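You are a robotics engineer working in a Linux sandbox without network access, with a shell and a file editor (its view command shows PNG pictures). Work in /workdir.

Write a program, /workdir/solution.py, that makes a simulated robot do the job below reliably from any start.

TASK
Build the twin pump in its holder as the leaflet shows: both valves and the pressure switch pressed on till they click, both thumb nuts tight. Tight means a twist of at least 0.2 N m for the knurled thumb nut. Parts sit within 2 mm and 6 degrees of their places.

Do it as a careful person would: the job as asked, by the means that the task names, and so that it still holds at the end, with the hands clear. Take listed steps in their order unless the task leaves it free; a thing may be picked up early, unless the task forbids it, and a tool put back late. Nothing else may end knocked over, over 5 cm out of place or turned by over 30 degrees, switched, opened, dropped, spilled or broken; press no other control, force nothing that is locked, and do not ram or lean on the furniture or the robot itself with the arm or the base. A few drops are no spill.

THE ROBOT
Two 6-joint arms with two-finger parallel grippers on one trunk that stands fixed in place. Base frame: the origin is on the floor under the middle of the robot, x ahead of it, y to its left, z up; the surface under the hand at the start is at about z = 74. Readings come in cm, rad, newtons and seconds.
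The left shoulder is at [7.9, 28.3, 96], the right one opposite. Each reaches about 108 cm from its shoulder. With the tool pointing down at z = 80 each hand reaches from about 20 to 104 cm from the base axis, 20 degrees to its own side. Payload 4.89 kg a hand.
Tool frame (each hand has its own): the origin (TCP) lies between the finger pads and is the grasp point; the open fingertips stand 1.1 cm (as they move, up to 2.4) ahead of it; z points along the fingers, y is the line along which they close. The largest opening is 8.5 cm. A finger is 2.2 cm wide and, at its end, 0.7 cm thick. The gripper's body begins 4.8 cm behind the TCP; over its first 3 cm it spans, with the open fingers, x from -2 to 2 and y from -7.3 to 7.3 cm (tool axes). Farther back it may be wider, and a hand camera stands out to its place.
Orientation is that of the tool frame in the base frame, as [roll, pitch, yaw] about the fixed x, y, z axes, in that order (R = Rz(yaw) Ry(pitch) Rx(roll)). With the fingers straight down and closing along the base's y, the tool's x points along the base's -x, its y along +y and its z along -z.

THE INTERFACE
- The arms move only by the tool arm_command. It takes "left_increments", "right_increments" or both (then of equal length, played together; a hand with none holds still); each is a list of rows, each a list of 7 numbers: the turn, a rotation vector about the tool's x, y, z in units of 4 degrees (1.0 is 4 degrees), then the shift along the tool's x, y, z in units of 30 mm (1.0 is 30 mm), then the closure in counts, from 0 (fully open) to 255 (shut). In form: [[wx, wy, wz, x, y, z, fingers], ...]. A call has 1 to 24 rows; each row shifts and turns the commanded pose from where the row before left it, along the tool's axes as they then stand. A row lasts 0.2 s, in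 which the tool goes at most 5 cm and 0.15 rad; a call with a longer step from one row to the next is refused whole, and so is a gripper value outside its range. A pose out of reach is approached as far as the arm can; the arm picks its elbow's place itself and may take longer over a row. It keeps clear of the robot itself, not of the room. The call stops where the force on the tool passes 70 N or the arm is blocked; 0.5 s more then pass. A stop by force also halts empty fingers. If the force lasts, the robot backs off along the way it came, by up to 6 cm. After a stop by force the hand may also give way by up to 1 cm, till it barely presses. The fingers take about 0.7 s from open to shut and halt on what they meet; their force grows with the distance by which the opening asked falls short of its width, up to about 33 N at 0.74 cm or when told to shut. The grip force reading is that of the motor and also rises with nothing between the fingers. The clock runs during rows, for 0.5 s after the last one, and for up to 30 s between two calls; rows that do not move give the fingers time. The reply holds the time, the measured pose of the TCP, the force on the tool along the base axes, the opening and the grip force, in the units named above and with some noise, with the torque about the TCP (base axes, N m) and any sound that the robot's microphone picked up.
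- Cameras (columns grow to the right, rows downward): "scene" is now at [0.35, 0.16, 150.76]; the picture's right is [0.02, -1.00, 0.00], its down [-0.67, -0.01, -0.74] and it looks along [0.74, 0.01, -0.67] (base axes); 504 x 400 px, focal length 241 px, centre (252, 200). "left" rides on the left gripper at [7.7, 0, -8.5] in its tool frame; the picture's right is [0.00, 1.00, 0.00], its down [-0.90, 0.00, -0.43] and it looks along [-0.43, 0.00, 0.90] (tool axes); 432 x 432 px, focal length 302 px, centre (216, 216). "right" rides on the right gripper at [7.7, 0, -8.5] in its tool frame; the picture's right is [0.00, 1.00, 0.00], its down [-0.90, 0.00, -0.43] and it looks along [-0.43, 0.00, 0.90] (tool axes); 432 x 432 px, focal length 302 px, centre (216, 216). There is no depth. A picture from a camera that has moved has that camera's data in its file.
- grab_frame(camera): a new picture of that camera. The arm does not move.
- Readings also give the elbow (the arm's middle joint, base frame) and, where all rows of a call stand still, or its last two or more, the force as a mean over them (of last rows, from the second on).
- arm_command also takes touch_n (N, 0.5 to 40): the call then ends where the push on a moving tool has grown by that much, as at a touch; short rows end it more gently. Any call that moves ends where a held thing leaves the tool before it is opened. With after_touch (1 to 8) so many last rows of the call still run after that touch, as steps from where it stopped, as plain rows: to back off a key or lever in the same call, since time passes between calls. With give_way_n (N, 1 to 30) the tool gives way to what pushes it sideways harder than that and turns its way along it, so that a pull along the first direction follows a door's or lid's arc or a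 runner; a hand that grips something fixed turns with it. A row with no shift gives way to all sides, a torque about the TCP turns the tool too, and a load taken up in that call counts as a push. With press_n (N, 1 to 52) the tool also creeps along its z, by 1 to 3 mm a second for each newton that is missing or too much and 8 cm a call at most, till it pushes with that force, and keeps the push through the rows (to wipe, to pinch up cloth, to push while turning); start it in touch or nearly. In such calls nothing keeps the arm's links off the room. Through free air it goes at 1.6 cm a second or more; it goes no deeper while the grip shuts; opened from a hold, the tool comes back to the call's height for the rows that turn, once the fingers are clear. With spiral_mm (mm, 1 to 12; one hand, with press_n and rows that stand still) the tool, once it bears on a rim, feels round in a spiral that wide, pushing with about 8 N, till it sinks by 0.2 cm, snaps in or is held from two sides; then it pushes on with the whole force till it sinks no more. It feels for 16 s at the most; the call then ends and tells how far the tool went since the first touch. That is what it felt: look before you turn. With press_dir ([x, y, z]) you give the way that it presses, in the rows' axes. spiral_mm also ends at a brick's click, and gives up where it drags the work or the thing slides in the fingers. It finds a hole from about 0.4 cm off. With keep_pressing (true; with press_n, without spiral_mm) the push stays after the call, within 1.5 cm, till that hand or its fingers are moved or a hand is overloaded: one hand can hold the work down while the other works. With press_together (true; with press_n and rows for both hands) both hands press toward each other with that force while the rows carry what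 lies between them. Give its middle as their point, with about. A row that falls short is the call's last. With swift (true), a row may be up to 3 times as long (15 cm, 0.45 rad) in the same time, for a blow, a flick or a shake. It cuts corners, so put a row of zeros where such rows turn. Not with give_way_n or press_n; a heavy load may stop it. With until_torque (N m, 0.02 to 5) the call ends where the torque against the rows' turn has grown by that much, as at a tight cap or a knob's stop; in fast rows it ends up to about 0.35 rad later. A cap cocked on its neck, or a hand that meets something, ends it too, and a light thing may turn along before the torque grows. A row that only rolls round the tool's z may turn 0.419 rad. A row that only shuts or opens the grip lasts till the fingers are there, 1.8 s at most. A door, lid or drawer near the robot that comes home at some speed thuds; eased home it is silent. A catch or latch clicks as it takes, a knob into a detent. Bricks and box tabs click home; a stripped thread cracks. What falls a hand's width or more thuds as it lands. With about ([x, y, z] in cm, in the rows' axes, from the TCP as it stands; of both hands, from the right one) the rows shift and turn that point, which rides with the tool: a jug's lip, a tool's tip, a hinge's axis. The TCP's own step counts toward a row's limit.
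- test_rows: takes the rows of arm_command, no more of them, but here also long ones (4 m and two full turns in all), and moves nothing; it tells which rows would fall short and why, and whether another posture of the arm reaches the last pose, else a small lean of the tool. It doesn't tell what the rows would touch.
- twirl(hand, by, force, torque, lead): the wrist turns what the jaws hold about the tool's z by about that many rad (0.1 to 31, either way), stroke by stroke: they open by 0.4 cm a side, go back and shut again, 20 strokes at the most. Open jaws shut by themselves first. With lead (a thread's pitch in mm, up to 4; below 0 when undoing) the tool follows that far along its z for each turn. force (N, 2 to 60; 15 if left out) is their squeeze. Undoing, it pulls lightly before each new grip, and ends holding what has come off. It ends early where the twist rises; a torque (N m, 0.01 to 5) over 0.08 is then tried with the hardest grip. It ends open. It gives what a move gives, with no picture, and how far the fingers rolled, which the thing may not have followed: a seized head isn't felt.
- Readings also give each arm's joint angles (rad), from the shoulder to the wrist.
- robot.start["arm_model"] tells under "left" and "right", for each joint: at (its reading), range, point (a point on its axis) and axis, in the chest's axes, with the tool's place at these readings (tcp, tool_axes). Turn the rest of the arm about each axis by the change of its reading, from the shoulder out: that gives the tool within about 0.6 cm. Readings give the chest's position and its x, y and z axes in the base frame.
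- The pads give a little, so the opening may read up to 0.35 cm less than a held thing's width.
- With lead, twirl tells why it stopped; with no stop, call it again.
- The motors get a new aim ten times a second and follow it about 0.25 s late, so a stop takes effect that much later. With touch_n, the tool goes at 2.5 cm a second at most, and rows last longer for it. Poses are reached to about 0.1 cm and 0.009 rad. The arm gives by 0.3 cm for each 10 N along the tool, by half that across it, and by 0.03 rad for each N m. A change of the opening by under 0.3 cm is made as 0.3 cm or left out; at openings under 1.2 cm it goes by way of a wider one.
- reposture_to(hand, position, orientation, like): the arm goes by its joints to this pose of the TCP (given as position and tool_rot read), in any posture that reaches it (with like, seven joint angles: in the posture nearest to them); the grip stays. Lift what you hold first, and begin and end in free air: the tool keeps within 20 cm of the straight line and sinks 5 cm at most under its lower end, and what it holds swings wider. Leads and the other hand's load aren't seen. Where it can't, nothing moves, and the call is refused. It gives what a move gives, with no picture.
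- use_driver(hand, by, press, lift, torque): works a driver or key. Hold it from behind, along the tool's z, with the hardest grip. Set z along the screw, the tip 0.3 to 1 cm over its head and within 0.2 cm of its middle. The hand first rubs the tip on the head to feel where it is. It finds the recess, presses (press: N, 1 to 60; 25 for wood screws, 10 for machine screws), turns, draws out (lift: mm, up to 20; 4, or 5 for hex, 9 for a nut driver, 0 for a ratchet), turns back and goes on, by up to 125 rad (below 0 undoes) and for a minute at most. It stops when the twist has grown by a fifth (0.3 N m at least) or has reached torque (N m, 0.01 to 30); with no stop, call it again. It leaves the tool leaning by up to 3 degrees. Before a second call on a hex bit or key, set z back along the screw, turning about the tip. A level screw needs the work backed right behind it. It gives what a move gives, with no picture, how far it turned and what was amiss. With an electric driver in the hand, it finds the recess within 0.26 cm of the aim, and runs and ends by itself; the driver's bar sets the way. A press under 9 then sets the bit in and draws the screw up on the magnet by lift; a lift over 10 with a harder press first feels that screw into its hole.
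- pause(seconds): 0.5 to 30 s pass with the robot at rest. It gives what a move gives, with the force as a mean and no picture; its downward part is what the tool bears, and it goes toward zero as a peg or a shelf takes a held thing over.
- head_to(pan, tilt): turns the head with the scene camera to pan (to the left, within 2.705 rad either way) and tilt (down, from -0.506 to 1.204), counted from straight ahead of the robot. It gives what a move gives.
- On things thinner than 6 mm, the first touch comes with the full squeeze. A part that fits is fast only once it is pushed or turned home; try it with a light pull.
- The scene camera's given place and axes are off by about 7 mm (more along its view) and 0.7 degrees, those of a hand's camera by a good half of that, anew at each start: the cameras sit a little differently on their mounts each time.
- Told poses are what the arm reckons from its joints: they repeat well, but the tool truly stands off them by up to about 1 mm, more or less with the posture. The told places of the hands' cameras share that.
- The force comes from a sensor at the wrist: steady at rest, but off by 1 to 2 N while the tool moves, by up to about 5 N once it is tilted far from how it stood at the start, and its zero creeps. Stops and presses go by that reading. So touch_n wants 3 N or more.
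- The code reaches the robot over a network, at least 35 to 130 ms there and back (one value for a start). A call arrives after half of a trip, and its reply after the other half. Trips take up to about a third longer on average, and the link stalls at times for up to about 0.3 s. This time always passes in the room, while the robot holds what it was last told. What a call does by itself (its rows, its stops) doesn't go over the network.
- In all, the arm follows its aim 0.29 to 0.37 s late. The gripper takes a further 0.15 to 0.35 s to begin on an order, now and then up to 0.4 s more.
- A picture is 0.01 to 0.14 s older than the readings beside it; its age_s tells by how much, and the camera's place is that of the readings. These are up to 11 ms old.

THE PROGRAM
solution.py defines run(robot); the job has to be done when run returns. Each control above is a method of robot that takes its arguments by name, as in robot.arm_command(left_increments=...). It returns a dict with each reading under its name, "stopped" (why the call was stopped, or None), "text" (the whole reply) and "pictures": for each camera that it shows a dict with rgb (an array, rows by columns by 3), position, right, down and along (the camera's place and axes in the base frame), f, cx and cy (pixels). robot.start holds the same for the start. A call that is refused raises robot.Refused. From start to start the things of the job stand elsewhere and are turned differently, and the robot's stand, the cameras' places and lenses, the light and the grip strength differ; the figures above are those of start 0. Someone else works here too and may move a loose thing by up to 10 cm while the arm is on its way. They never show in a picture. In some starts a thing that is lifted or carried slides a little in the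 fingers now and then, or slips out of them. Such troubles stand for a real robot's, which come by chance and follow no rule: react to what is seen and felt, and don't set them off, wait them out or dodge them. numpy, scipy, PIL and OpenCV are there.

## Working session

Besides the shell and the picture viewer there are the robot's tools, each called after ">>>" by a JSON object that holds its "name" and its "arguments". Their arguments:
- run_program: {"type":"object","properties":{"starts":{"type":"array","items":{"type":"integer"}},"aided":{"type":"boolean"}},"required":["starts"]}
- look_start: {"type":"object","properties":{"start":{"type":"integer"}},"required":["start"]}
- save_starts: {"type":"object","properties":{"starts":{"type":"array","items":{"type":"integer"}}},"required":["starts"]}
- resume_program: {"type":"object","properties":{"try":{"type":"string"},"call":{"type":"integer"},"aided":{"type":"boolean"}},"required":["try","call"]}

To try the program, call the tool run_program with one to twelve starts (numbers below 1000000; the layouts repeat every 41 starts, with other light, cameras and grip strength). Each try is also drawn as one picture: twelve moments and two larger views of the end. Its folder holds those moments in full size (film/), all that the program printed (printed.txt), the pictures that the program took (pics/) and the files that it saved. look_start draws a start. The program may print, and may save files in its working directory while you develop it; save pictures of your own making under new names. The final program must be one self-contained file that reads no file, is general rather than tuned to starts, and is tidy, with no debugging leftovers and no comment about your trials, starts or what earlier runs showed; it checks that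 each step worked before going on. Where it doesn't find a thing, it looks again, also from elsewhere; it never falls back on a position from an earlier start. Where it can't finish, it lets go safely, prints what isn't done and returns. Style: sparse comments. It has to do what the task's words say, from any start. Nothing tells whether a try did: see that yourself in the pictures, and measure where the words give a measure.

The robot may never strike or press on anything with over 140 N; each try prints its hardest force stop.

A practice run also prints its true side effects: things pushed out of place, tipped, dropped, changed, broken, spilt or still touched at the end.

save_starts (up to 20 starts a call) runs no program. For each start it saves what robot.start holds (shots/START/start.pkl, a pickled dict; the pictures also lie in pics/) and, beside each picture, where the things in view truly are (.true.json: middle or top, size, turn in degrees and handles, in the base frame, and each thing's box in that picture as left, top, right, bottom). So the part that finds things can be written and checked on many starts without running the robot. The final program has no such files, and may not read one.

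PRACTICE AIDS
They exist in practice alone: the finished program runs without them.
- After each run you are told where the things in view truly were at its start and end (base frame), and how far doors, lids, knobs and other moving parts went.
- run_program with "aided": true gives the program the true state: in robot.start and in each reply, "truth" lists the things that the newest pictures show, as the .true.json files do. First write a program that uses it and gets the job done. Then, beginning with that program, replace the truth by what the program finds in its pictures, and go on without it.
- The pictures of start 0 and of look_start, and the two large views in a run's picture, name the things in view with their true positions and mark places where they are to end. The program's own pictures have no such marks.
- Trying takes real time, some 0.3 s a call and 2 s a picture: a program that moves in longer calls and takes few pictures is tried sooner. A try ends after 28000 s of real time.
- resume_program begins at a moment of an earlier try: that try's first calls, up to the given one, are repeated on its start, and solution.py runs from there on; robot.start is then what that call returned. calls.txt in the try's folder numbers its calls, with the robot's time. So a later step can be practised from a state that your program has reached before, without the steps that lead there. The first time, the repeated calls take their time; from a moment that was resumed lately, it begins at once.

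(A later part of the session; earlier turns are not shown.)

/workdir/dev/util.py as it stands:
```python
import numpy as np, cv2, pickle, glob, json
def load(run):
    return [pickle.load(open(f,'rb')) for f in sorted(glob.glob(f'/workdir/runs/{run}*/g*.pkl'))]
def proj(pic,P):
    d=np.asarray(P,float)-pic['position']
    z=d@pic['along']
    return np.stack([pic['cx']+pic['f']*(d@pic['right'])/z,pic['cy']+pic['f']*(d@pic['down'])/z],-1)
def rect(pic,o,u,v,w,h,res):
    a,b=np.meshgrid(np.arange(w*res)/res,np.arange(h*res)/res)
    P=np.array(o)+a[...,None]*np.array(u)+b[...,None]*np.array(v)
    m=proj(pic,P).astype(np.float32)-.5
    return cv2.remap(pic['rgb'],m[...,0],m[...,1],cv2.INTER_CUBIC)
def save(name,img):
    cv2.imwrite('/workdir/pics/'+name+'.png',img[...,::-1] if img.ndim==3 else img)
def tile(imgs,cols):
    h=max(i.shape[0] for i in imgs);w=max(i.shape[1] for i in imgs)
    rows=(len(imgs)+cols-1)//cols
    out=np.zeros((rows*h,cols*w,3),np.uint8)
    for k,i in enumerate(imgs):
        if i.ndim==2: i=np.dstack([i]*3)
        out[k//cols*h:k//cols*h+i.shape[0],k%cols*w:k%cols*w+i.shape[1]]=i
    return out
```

>>> {"name": "run_program", "arguments": {"starts": [3,5,6,15,18,19,23,27], "aided": true}}

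```text
start 3: the program ran to its end; ended at 101 s after 78 calls; force stops 0; side effects: none; picture: runs/018_start3/film.png
truly, at the start (base frame, cm): twin motor unit middle [92.0, 21.5, 80.9], turned 90.0 degrees; brass drive hub middle [76.7, -12.3, 74.8], turned -30.0 degrees; hub bearing middle [54.3, 20.9, 74.4], turned 163.0 degrees; wobble plate middle [58.0, 5.2, 74.8], turned 89.0 degrees; twin pump diaphragm middle [61.1, 17.4, 74.6], turned -122.0 degrees; valve plate middle [71.7, 7.8, 74.7], turned 4.0 degrees; brass drive hub middle [66.1, 28.6, 74.8], turned 61.0 degrees; hub bearing middle [81.5, -1.3, 74.4], turned -60.0 degrees; wobble plate middle [75.3, 23.7, 74.8], turned -167.0 degrees; twin pump diaphragm middle [80.6, 14.0, 74.6], turned 76.0 degrees; valve plate middle [90.2, 2.7, 74.7], turned -74.0 degrees; drive housing middle [55.0, -26.8, 75.8], turned 66.0 degrees; head gasket middle [91.1, -29.5, 75.9], turned -88.0 degrees; twin pump head middle [73.9, -30.6, 75.6], turned -103.0 degrees; umbrella valve middle [72.1, 2.1, 75.6], turned 30.0 degrees; knurled thumb nut middle [63.5, -2.2, 74.7], turned -67.0 degrees
truly, at the end (base frame, cm): twin motor unit middle [92.0, 21.5, 80.9], turned 90.0 degrees; brass drive hub middle [76.7, -12.3, 74.8], turned -30.0 degrees; wobble plate middle [58.0, 5.2, 74.8], turned 89.0 degrees; twin pump diaphragm middle [61.1, 17.4, 74.6], turned -122.0 degrees; valve plate middle [71.7, 7.8, 74.7], turned 4.0 degrees; hub bearing middle [81.5, -1.3, 74.4], turned -60.0 degrees; wobble plate middle [75.3, 23.7, 74.8], turned -167.0 degrees; twin pump diaphragm middle [80.6, 14.0, 74.6], turned 76.0 degrees; valve plate middle [90.2, 2.7, 74.7], turned -74.0 degrees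; drive housing middle [55.0, -26.8, 75.8], turned 66.0 degrees; head gasket middle [91.1, -29.5, 75.9], turned -88.0 degrees; twin pump head middle [73.9, -30.6, 75.6], turned -103.0 degrees; umbrella valve middle [72.1, 2.1, 75.6], turned 30.0 degrees; knurled thumb nut middle [63.5, -2.2, 74.7], turned -67.0 degrees; knurled thumb nut middle [83.0, -6.8, 74.7], turned -42.0 degrees; pressure switch middle [61.0, -8.4, 75.3], turned -92.0 degrees

start 5: the program ran to its end; ended at 99 s after 78 calls; force stops 0; side effects: none; picture: runs/018_start5/film.png
truly, at the start (base frame, cm): twin motor unit middle [77.0, 37.6, 80.9], turned -42.0 degrees; brass drive hub middle [68.4, 5.1, 74.8], turned -152.0 degrees; hub bearing middle [64.3, 26.7, 74.4], turned 155.0 degrees; wobble plate middle [93.0, 27.0, 74.8], turned -9.0 degrees; twin pump diaphragm middle [62.2, -3.7, 74.6], turned -170.0 degrees; valve plate middle [56.1, -12.8, 74.7], turned 31.0 degrees; brass drive hub middle [86.8, 4.9, 74.8], turned 52.0 degrees; hub bearing middle [92.9, 7.6, 74.4], turned -170.0 degrees; wobble plate middle [55.7, 7.8, 74.8], turned 170.0 degrees; twin pump diaphragm middle [79.3, -0.1, 74.6], turned -132.0 degrees; valve plate middle [88.5, -1.1, 74.7], turned -89.0 degrees; drive housing middle [62.7, -29.1, 75.8], turned -138.0 degrees; head gasket middle [93.0, -25.2, 75.9], turned -90.0 degrees; twin pump head middle [77.7, -28.3, 75.6], turned -103.0 degrees; knurled thumb nut middle [58.1, 14.8, 74.7], turned -78.0 degrees; umbrella valve middle [88.0, -28.2, 75.3], turned -90.0 degrees
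truly, at the end (base frame, cm): twin motor unit middle [77.0, 37.6, 80.9], turned -42.0 degrees; brass drive hub middle [68.4, 5.1, 74.8], turned -152.0 degrees; wobble plate middle [93.0, 27.0, 74.8], turned -9.0 degrees; twin pump diaphragm middle [62.2, -3.7, 74.6], turned -170.0 degrees; valve plate middle [56.1, -12.8, 74.7], turned 31.0 degrees; wobble plate middle [55.7, 7.8, 74.8], turned 170.0 degrees; twin pump diaphragm middle [79.3, -0.1, 74.6], turned -132.0 degrees; valve plate middle [88.5, -1.1, 74.7], turned -89.0 degrees; drive housing middle [62.7, -29.1, 75.8], turned -138.0 degrees; head gasket middle [93.0, -25.2, 75.9], turned -90.0 degrees; twin pump head middle [77.7, -28.3, 75.6], turned -103.0 degrees; umbrella valve middle [90.7, -44.3, 74.8], turned -136.0 degrees; knurled thumb nut middle [58.1, 14.8, 74.7], turned -78.0 degrees; umbrella valve middle [88.0, -28.2, 75.3], turned -90.0 degrees; knurled thumb nut middle [68.6, 10.0, 74.7], turned 9.0 degrees; pressure switch middle [79.2, 7.8, 75.3], turned -106.0 degrees

start 6: the program ran to its end; ended at 98 s after 78 calls; force stops 0; side effects: none; picture: runs/018_start6/film.png
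truly, at the start (base frame, cm): twin motor unit middle [64.3, 29.2, 80.9], turned -70.0 degrees; brass drive hub middle [62.0, -11.3, 74.8], turned -68.0 degrees; hub bearing middle [61.1, 17.7, 74.4], turned -176.0 degrees; wobble plate middle [55.4, -4.4, 74.8], turned 38.0 degrees; twin pump diaphragm middle [81.2, 23.4, 74.6], turned -77.0 degrees; valve plate middle [88.6, 9.7, 74.7], turned -179.0 degrees; hub bearing middle [58.7, -16.6, 74.4], turned -1.0 degrees; wobble plate middle [63.2, 12.7, 74.8], turned 170.0 degrees; twin pump diaphragm middle [57.1, 4.7, 74.6], turned -97.0 degrees; valve plate middle [79.5, 1.7, 74.7], turned 85.0 degrees; drive housing middle [51.3, -16.8, 75.8], turned 87.0 degrees; head gasket middle [93.8, -34.7, 75.9], turned -96.0 degrees; twin pump head middle [77.3, -33.7, 75.6], turned -88.0 degrees; umbrella valve middle [73.7, -0.8, 74.8], turned -89.0 degrees; knurled thumb nut middle [74.4, -7.2, 74.7], turned 170.0 degrees; umbrella valve middle [54.9, -31.3, 74.8], turned -178.0 degrees
truly, at the end (base frame, cm): twin motor unit middle [64.3, 29.2, 80.9], turned -70.0 degrees; brass drive hub middle [62.0, -11.3, 74.8], turned -68.0 degrees; hub bearing middle [61.1, 17.7, 74.4], turned -176.0 degrees; wobble plate middle [55.4, -4.4, 74.8], turned 38.0 degrees; twin pump diaphragm middle [81.2, 23.4, 74.6], turned -77.0 degrees; valve plate middle [88.6, 9.7, 74.7], turned -179.0 degrees; hub bearing middle [58.7, -16.6, 74.4], turned -1.0 degrees; wobble plate middle [63.2, 12.7, 74.8], turned 170.0 degrees; twin pump diaphragm middle [57.1, 4.7, 74.6], turned -97.0 degrees; valve plate middle [79.5, 1.7, 74.7], turned 85.0 degrees; drive housing middle [51.3, -16.8, 75.8], turned 87.0 degrees; head gasket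 middle [93.8, -34.7, 75.9], turned -96.0 degrees; twin pump head middle [77.3, -33.7, 75.6], turned -88.0 degrees; umbrella valve middle [73.7, -0.8, 74.8], turned -89.0 degrees; knurled thumb nut middle [74.4, -7.2, 74.7], turned 170.0 degrees; umbrella valve middle [54.9, -31.3, 74.8], turned -178.0 degrees

start 15: the program ran to its end; ended at 106 s after 78 calls; force stops 0; side effects: none; picture: runs/018_start15/film.png
truly, at the start (base frame, cm): twin motor unit middle [90.8, 21.0, 80.9], turned -97.0 degrees; brass drive hub middle [76.0, 23.0, 74.8], turned 130.0 degrees; hub bearing middle [61.0, 6.7, 74.4], turned -17.0 degrees; wobble plate middle [82.0, 6.8, 74.8], turned 111.0 degrees; twin pump diaphragm middle [69.3, 23.6, 74.6], turned 78.0 degrees; valve plate middle [56.7, -9.0, 74.7], turned 22.0 degrees; brass drive hub middle [82.4, 20.6, 74.8], turned 101.0 degrees; hub bearing middle [60.2, 26.5, 74.4], turned 175.0 degrees; wobble plate middle [57.0, 19.1, 74.8], turned 104.0 degrees; twin pump diaphragm middle [71.8, 7.7, 74.6], turned 48.0 degrees; valve plate middle [67.8, -16.1, 74.7], turned -1.0 degrees; drive housing middle [67.1, -30.3, 75.8], turned -87.0 degrees; head gasket middle [89.8, -29.2, 75.9], turned -88.0 degrees; twin pump head middle [76.0, -28.5, 75.6], turned -88.0 degrees; umbrella valve middle [85.6, -46.5, 74.8], turned 119.0 degrees; knurled thumb nut middle [98.7, 25.7, 74.7], turned 129.0 degrees
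truly, at the end (base frame, cm): twin motor unit middle [90.8, 21.0, 80.9], turned -97.0 degrees; hub bearing middle [61.0, 6.7, 74.4], turned -17.0 degrees; wobble plate middle [82.0, 6.8, 74.8], turned 111.0 degrees; twin pump diaphragm middle [69.3, 23.6, 74.6], turned 78.0 degrees; valve plate middle [56.7, -9.0, 74.7], turned 22.0 degrees; hub bearing middle [60.2, 26.5, 74.4], turned 175.0 degrees; wobble plate middle [57.0, 19.1, 74.8], turned 104.0 degrees; twin pump diaphragm middle [71.8, 7.7, 74.6], turned 48.0 degrees; valve plate middle [67.8, -16.1, 74.7], turned -1.0 degrees; drive housing middle [67.1, -30.3, 75.8], turned -87.0 degrees; head gasket middle [89.8, -29.2, 75.9], turned -88.0 degrees; twin pump head middle [76.0, -28.5, 75.6], turned -88.0 degrees; umbrella valve middle [85.6, -46.5, 74.8], turned 119.0 degrees; umbrella valve middle [49.4, -24.3, 74.8], turned 101.0 degrees; pressure switch middle [80.9, -6.1, 75.3], turned 141.0 degrees

start 18: the program ran to its end; ended at 103 s after 78 calls; force stops 0; side effects: none; picture: runs/018_start18/film.png
truly, at the start (base frame, cm): twin motor unit middle [99.9, 29.4, 80.9], turned 173.0 degrees; brass drive hub middle [79.1, -10.7, 74.8], turned -159.0 degrees; hub bearing middle [78.8, 19.3, 74.4], turned -102.0 degrees; wobble plate middle [59.3, 15.2, 74.8], turned 1.0 degrees; twin pump diaphragm middle [86.7, 13.5, 74.6], turned 145.0 degrees; valve plate middle [96.7, -0.8, 74.7], turned -26.0 degrees; hub bearing middle [57.4, 34.1, 74.4], turned -22.0 degrees; wobble plate middle [60.1, 24.2, 74.8], turned -22.0 degrees; twin pump diaphragm middle [79.1, 28.8, 74.6], turned 126.0 degrees; valve plate middle [97.1, 7.9, 74.7], turned -148.0 degrees;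 drive housing middle [60.5, -30.6, 75.8], turned 6.0 degrees; head gasket middle [95.8, -27.3, 75.9], turned -96.0 degrees; twin pump head middle [77.1, -29.0, 75.6], turned -116.0 degrees; umbrella valve middle [54.5, -13.2, 74.8], turned -104.0 degrees; knurled thumb nut middle [69.5, -7.8, 74.7], turned -55.0 degrees; knurled thumb nut middle [71.6, -16.3, 74.7], turned -68.0 degrees
truly, at the end (base frame, cm): twin motor unit middle [99.9, 29.4, 80.9], turned 173.0 degrees; brass drive hub middle [79.1, -10.7, 74.8], turned -159.0 degrees; wobble plate middle [59.3, 15.2, 74.8], turned 1.0 degrees; twin pump diaphragm middle [86.7, 13.5, 74.6], turned 145.0 degrees; valve plate middle [96.7, -0.8, 74.7], turned -26.0 degrees; hub bearing middle [57.4, 34.1, 74.4], turned -22.0 degrees; wobble plate middle [60.1, 24.2, 74.8], turned -22.0 degrees; twin pump diaphragm middle [79.1, 28.8, 74.6], turned 126.0 degrees; valve plate middle [97.1, 7.9, 74.7], turned -148.0 degrees; drive housing middle [60.5, -30.6, 75.8], turned 6.0 degrees; head gasket middle [95.8, -27.3, 75.9], turned -96.0 degrees; twin pump head middle [77.1, -29.0, 75.6], turned -116.0 degrees; knurled thumb nut middle [69.5, -7.8, 74.7], turned -55.0 degrees; knurled thumb nut middle [71.6, -16.3, 74.7], turned -68.0 degrees; pressure switch middle [89.2, 21.5, 75.3], turned 28.0 degrees

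start 19: the program ran to its end; ended at 102 s after 78 calls; force stops 0; side effects: none; picture: runs/018_start19/film.png
truly, at the start (base frame, cm): twin motor unit middle [84.6, 26.1, 80.9], turned -69.0 degrees; hub bearing middle [66.6, 9.8, 74.4], turned -156.0 degrees; wobble plate middle [94.3, 9.8, 74.8], turned 100.0 degrees; twin pump diaphragm middle [69.6, 32.7, 74.6], turned -29.0 degrees; valve plate middle [57.5, 11.4, 74.7], turned 128.0 degrees; brass drive hub middle [75.4, -10.0, 74.8], turned -92.0 degrees; hub bearing middle [64.5, 26.5, 74.4], turned -89.0 degrees; wobble plate middle [71.7, 24.9, 74.8], turned -21.0 degrees; twin pump diaphragm middle [76.9, 5.6, 74.6], turned -77.0 degrees; valve plate middle [56.4, -12.1, 74.7], turned -3.0 degrees; drive housing middle [55.8, -32.2, 75.8], turned 74.0 degrees; head gasket middle [91.6, -32.2, 75.9], turned -94.0 degrees; twin pump head middle [71.0, -29.6, 75.6], turned 62.0 degrees; umbrella valve middle [86.8, -28.8, 75.3], turned -94.0 degrees; knurled thumb nut middle [83.2, 7.2, 74.7], turned 74.0 degrees; knurled thumb nut middle [64.8, -4.8, 74.8], turned 86.0 degrees
truly, at the end (base frame, cm): twin motor unit middle [84.6, 26.1, 80.9], turned -69.0 degrees; hub bearing middle [66.6, 9.8, 74.4], turned -156.0 degrees; wobble plate middle [94.3, 9.8, 74.8], turned 100.0 degrees; twin pump diaphragm middle [69.6, 32.7, 74.6], turned -29.0 degrees; valve plate middle [57.5, 11.4, 74.7], turned 128.0 degrees; brass drive hub middle [75.4, -10.0, 74.8], turned -92.0 degrees; hub bearing middle [64.5, 26.5, 74.4], turned -89.0 degrees; wobble plate middle [71.7, 24.9, 74.8], turned -21.0 degrees; twin pump diaphragm middle [76.9, 5.6, 74.6], turned -77.0 degrees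; valve plate middle [56.4, -12.1, 74.7], turned -3.0 degrees; drive housing middle [55.8, -32.2, 75.8], turned 74.0 degrees; head gasket middle [91.6, -32.2, 75.9], turned -94.0 degrees; twin pump head middle [71.0, -29.6, 75.6], turned 62.0 degrees; umbrella valve middle [86.8, -28.8, 75.3], turned -94.0 degrees; knurled thumb nut middle [64.8, -4.8, 74.8], turned 86.0 degrees; pressure switch middle [80.4, -17.5, 75.3], turned -113.0 degrees

start 23: the program ran to its end; ended at 103 s after 78 calls; force stops 0; side effects: none; picture: runs/018_start23/film.png
truly, at the start (base frame, cm): twin motor unit middle [94.8, 34.8, 80.9], turned -106.0 degrees; brass drive hub middle [84.9, 39.4, 74.8], turned -128.0 degrees; hub bearing middle [66.0, 41.9, 74.4], turned -2.0 degrees; wobble plate middle [55.3, 18.0, 74.8], turned 26.0 degrees; twin pump diaphragm middle [80.7, 29.4, 74.6], turned 81.0 degrees; valve plate middle [53.9, -8.0, 74.7], turned 92.0 degrees; hub bearing middle [68.6, -8.5, 74.4], turned 148.0 degrees; wobble plate middle [72.1, 28.2, 74.8], turned -137.0 degrees; twin pump diaphragm middle [76.9, 37.5, 74.6], turned -58.0 degrees; valve plate middle [81.9, -6.4, 74.7], turned -53.0 degrees; drive housing middle [70.4, -23.2, 75.8], turned 87.0 degrees; head gasket middle [106.6, -17.3, 75.9], turned -85.0 degrees; twin pump head middle [81.6, -26.2, 75.6], turned -79.0 degrees; umbrella valve middle [73.4, 8.9, 74.8], turned -38.0 degrees; knurled thumb nut middle [74.8, 20.4, 74.7], turned -48.0 degrees; umbrella valve middle [94.5, -7.2, 74.8], turned -163.0 degrees
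truly, at the end (base frame, cm): twin motor unit middle [94.8, 34.8, 80.9], turned -106.0 degrees; hub bearing middle [66.0, 41.9, 74.4], turned -2.0 degrees; wobble plate middle [55.3, 18.0, 74.8], turned 26.0 degrees; twin pump diaphragm middle [80.7, 29.4, 74.6], turned 81.0 degrees; valve plate middle [53.9, -8.0, 74.7], turned 92.0 degrees; brass drive hub middle [90.9, 2.6, 74.8], turned 121.0 degrees; hub bearing middle [68.6, -8.5, 74.4], turned 148.0 degrees; wobble plate middle [72.1, 28.2, 74.8], turned -137.0 degrees; twin pump diaphragm middle [76.9, 37.5, 74.6], turned -58.0 degrees; valve plate middle [81.9, -6.4, 74.7], turned -53.0 degrees; drive housing middle [70.4, -23.2, 75.8], turned 87.0 degrees; head gasket middle [106.6, -17.3, 75.9], turned -85.0 degrees; twin pump head middle [81.6, -26.2, 75.6], turned -79.0 degrees; umbrella valve middle [73.4, 8.9, 74.8], turned -38.0 degrees; knurled thumb nut middle [60.5, 3.0, 74.7], turned -169.0 degrees; pressure switch middle [85.7, 13.7, 75.3], turned -7.0 degrees

start 27: the program ran to its end; ended at 102 s after 78 calls; force stops 0; side effects: none; picture: runs/018_start27/film.png
truly, at the start (base frame, cm): twin motor unit middle [93.1, 18.1, 80.9], turned 77.0 degrees; brass drive hub middle [65.4, 4.7, 74.8], turned -117.0 degrees; hub bearing middle [80.1, 3.0, 74.4], turned 62.0 degrees; wobble plate middle [68.0, -6.6, 74.8], turned 103.0 degrees; twin pump diaphragm middle [103.0, 21.2, 74.6], turned -2.0 degrees; valve plate middle [85.5, -6.5, 74.7], turned -5.0 degrees; brass drive hub middle [85.7, 9.0, 74.8], turned -103.0 degrees; hub bearing middle [76.4, 16.4, 74.4], turned -130.0 degrees; wobble plate middle [62.5, 19.4, 74.8], turned 159.0 degrees; twin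 pump diaphragm middle [85.9, -17.1, 74.6], turned 15.0 degrees; valve plate middle [81.4, -28.1, 74.7], turned -82.0 degrees; drive housing middle [66.8, -38.7, 75.8], turned -85.0 degrees; head gasket middle [97.7, -34.0, 75.9], turned -100.0 degrees; twin pump head middle [79.5, -47.3, 75.6], turned -100.0 degrees; umbrella valve middle [74.7, -19.2, 74.8], turned 158.0 degrees; knurled thumb nut middle [63.9, -15.5, 74.7], turned 48.0 degrees
truly, at the end (base frame, cm): twin motor unit middle [93.1, 18.1, 80.9], turned 77.0 degrees; brass drive hub middle [65.4, 4.7, 74.8], turned -117.0 degrees; hub bearing middle [80.1, 3.0, 74.4], turned 62.0 degrees; wobble plate middle [68.0, -6.6, 74.8], turned 103.0 degrees; valve plate middle [85.5, -6.5, 74.7], turned -5.0 degrees; wobble plate middle [62.5, 19.4, 74.8], turned 159.0 degrees; twin pump diaphragm middle [85.9, -17.1, 74.6], turned 15.0 degrees; valve plate middle [81.4, -28.1, 74.7], turned -82.0 degrees; drive housing middle [66.8, -38.7, 75.8], turned -85.0 degrees; head gasket middle [97.7, -34.0, 75.9], turned -100.0 degrees; twin pump head middle [79.5, -47.3, 75.6], turned -100.0 degrees; umbrella valve middle [74.7, -19.2, 74.8], turned 158.0 degrees; knurled thumb nut middle [63.9, -15.5, 74.7], turned 48.0 degrees; umbrella valve middle [80.0, -11.9, 74.8], turned 166.0 degrees; pressure switch middle [96.5, -13.4, 75.3], turned 21.0 degrees
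```

```bash
cd /workdir; cat runs/0{18,19,20,21,22,23,24,25}*/log.txt | cut -c1-200; du -sh runs; df -h /workdir
```

```text
[69.5  -4.75 78.  ]
[74.5 -5.5 78. ]
[69.25 -4.75 78.  ]
[74.   -1.25 78.  ]
[ 74.25 -10.    78.  ]
[69.25 -6.25 78.  ]
[69.5  -6.25 78.  ]
[ 69.75 -10.25  78.  ]
629M	runs
Filesystem      Size  Used Avail Use% Mounted on
/dev/vda        252G  2.1G   80G   3% /cat: 'runs/019*/log.txt': No such file or directory
cat: 'runs/020*/log.txt': No such file or directory
cat: 'runs/021*/log.txt': No such file or directory
cat: 'runs/022*/log.txt': No such file or directory
cat: 'runs/023*/log.txt': No such file or directory
cat: 'runs/024*/log.txt': No such file or directory
cat: 'runs/025*/log.txt': No such file or directory
```

```bash
cd /workdir/dev
python -c "
from util import *
out=[]
for s in [3,15,18,19,23,27]:
    L=[d['pic'] for d in load(f'018_start{s}/') if d['tag']=='survey'] if 0 else [pickle.load(open(f,'rb'))['pic'] for f in sorted(glob.glob(f'/workdir/runs/018_start{s}/g*survey.pkl'))]
    st=[]
    for p in L:
        q=dict(p,rgb=p['rgb'].copy());q['rgb'][255:,:110]=0;q['rgb'][255:,320:]=0;q['rgb'][400:]=0
        im=rect(q,[122,66,75],[0,-1,0],[-1,0,0],132,92,5).astype('f');im[im.max(2)<3]=np.nan;st.append(im)
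    m=np.nan_to_num(np.nanmedian(st,0));m=m*110/np.median(m[...,1]);out.append(m.clip(0,255).astype('uint8'))
save('t',tile(out,3))
" 2>/dev/null
```

```text
(no output)
```

View /workdir/pics/t.png

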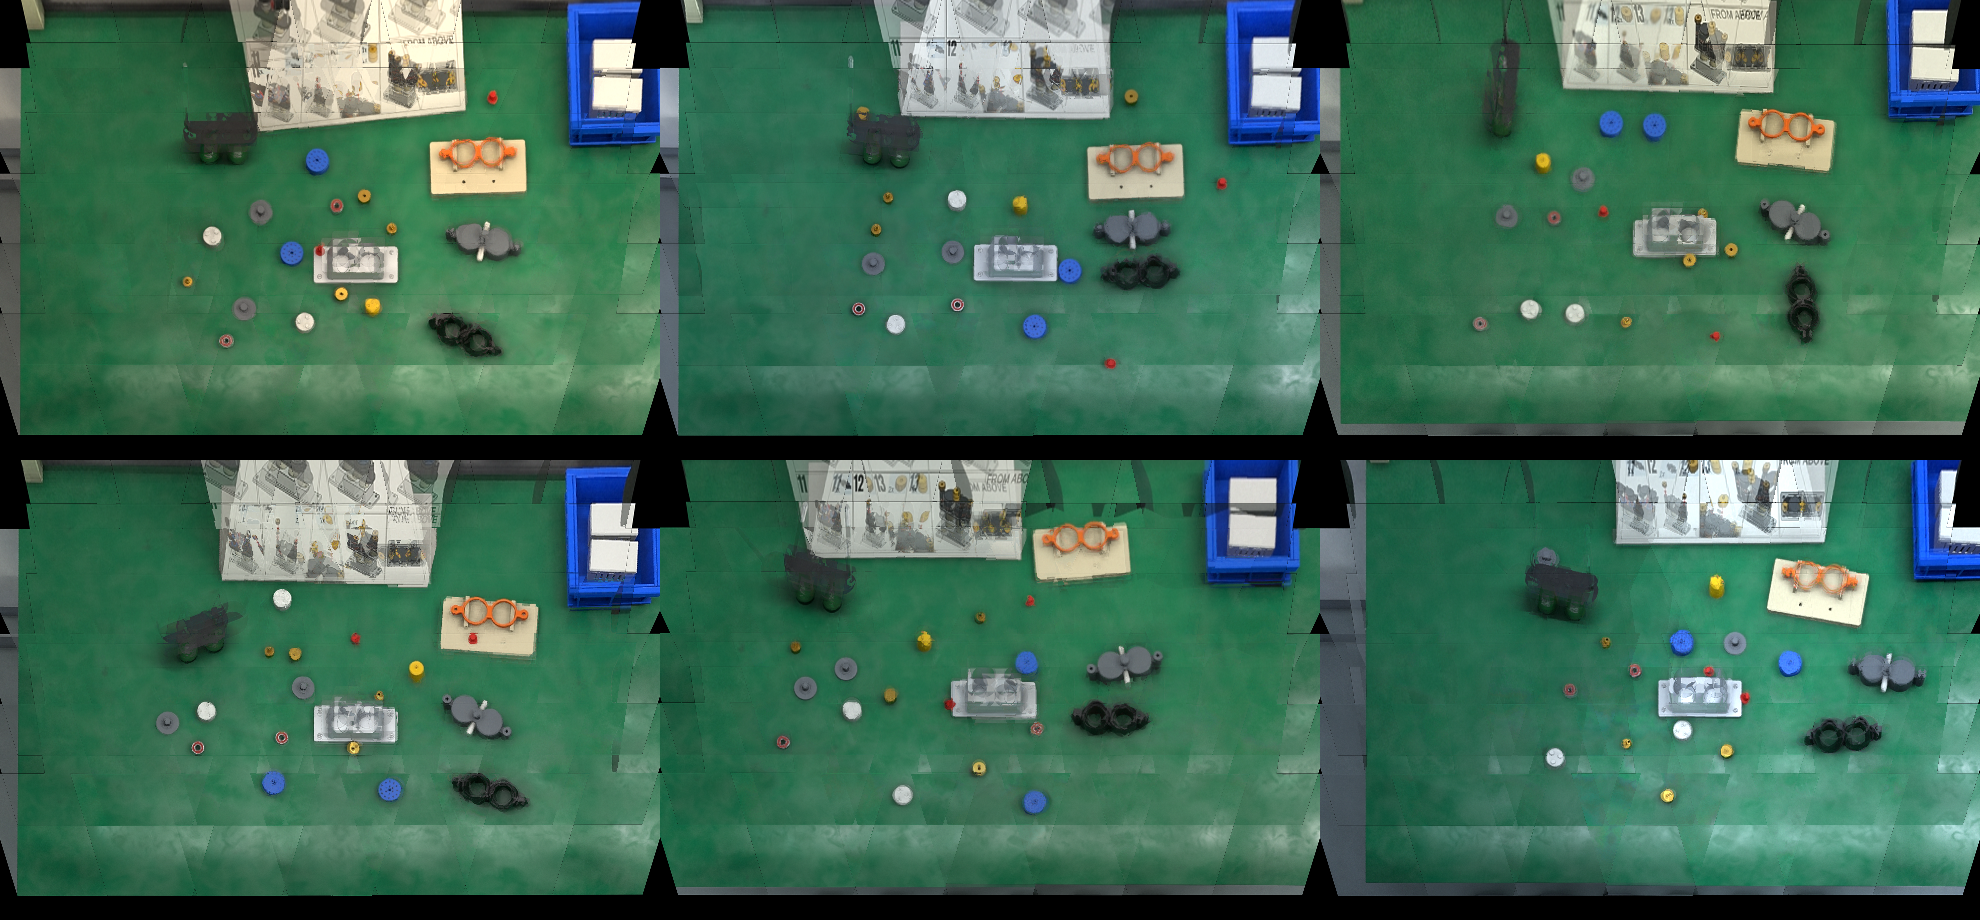

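```bash
cd /workdir/dev && python -c "
from util import *
L=[d for d in load('006') if d['tag'] in('valve','switch','nut','vplate','wobble','hub','bearing','dia')]
ims=[cv2.resize((255*(d['pic']['rgb'][136:296,136:296]/255.)**.7).astype('uint8'),None,fx=2,fy=2,interpolation=cv2.INTER_CUBIC) for d in L]
ims+=[cv2.resize((255*(d['pic']['rgb'][56:376,56:376]/255.)**.6).astype('uint8'),None,fx=1,fy=1,interpolation=cv2.INTER_CUBIC) for d in load('006') if d['tag'] in('housing','head','motor')]
save('t',tile(ims,6))
"
```

```text
(no output)
```

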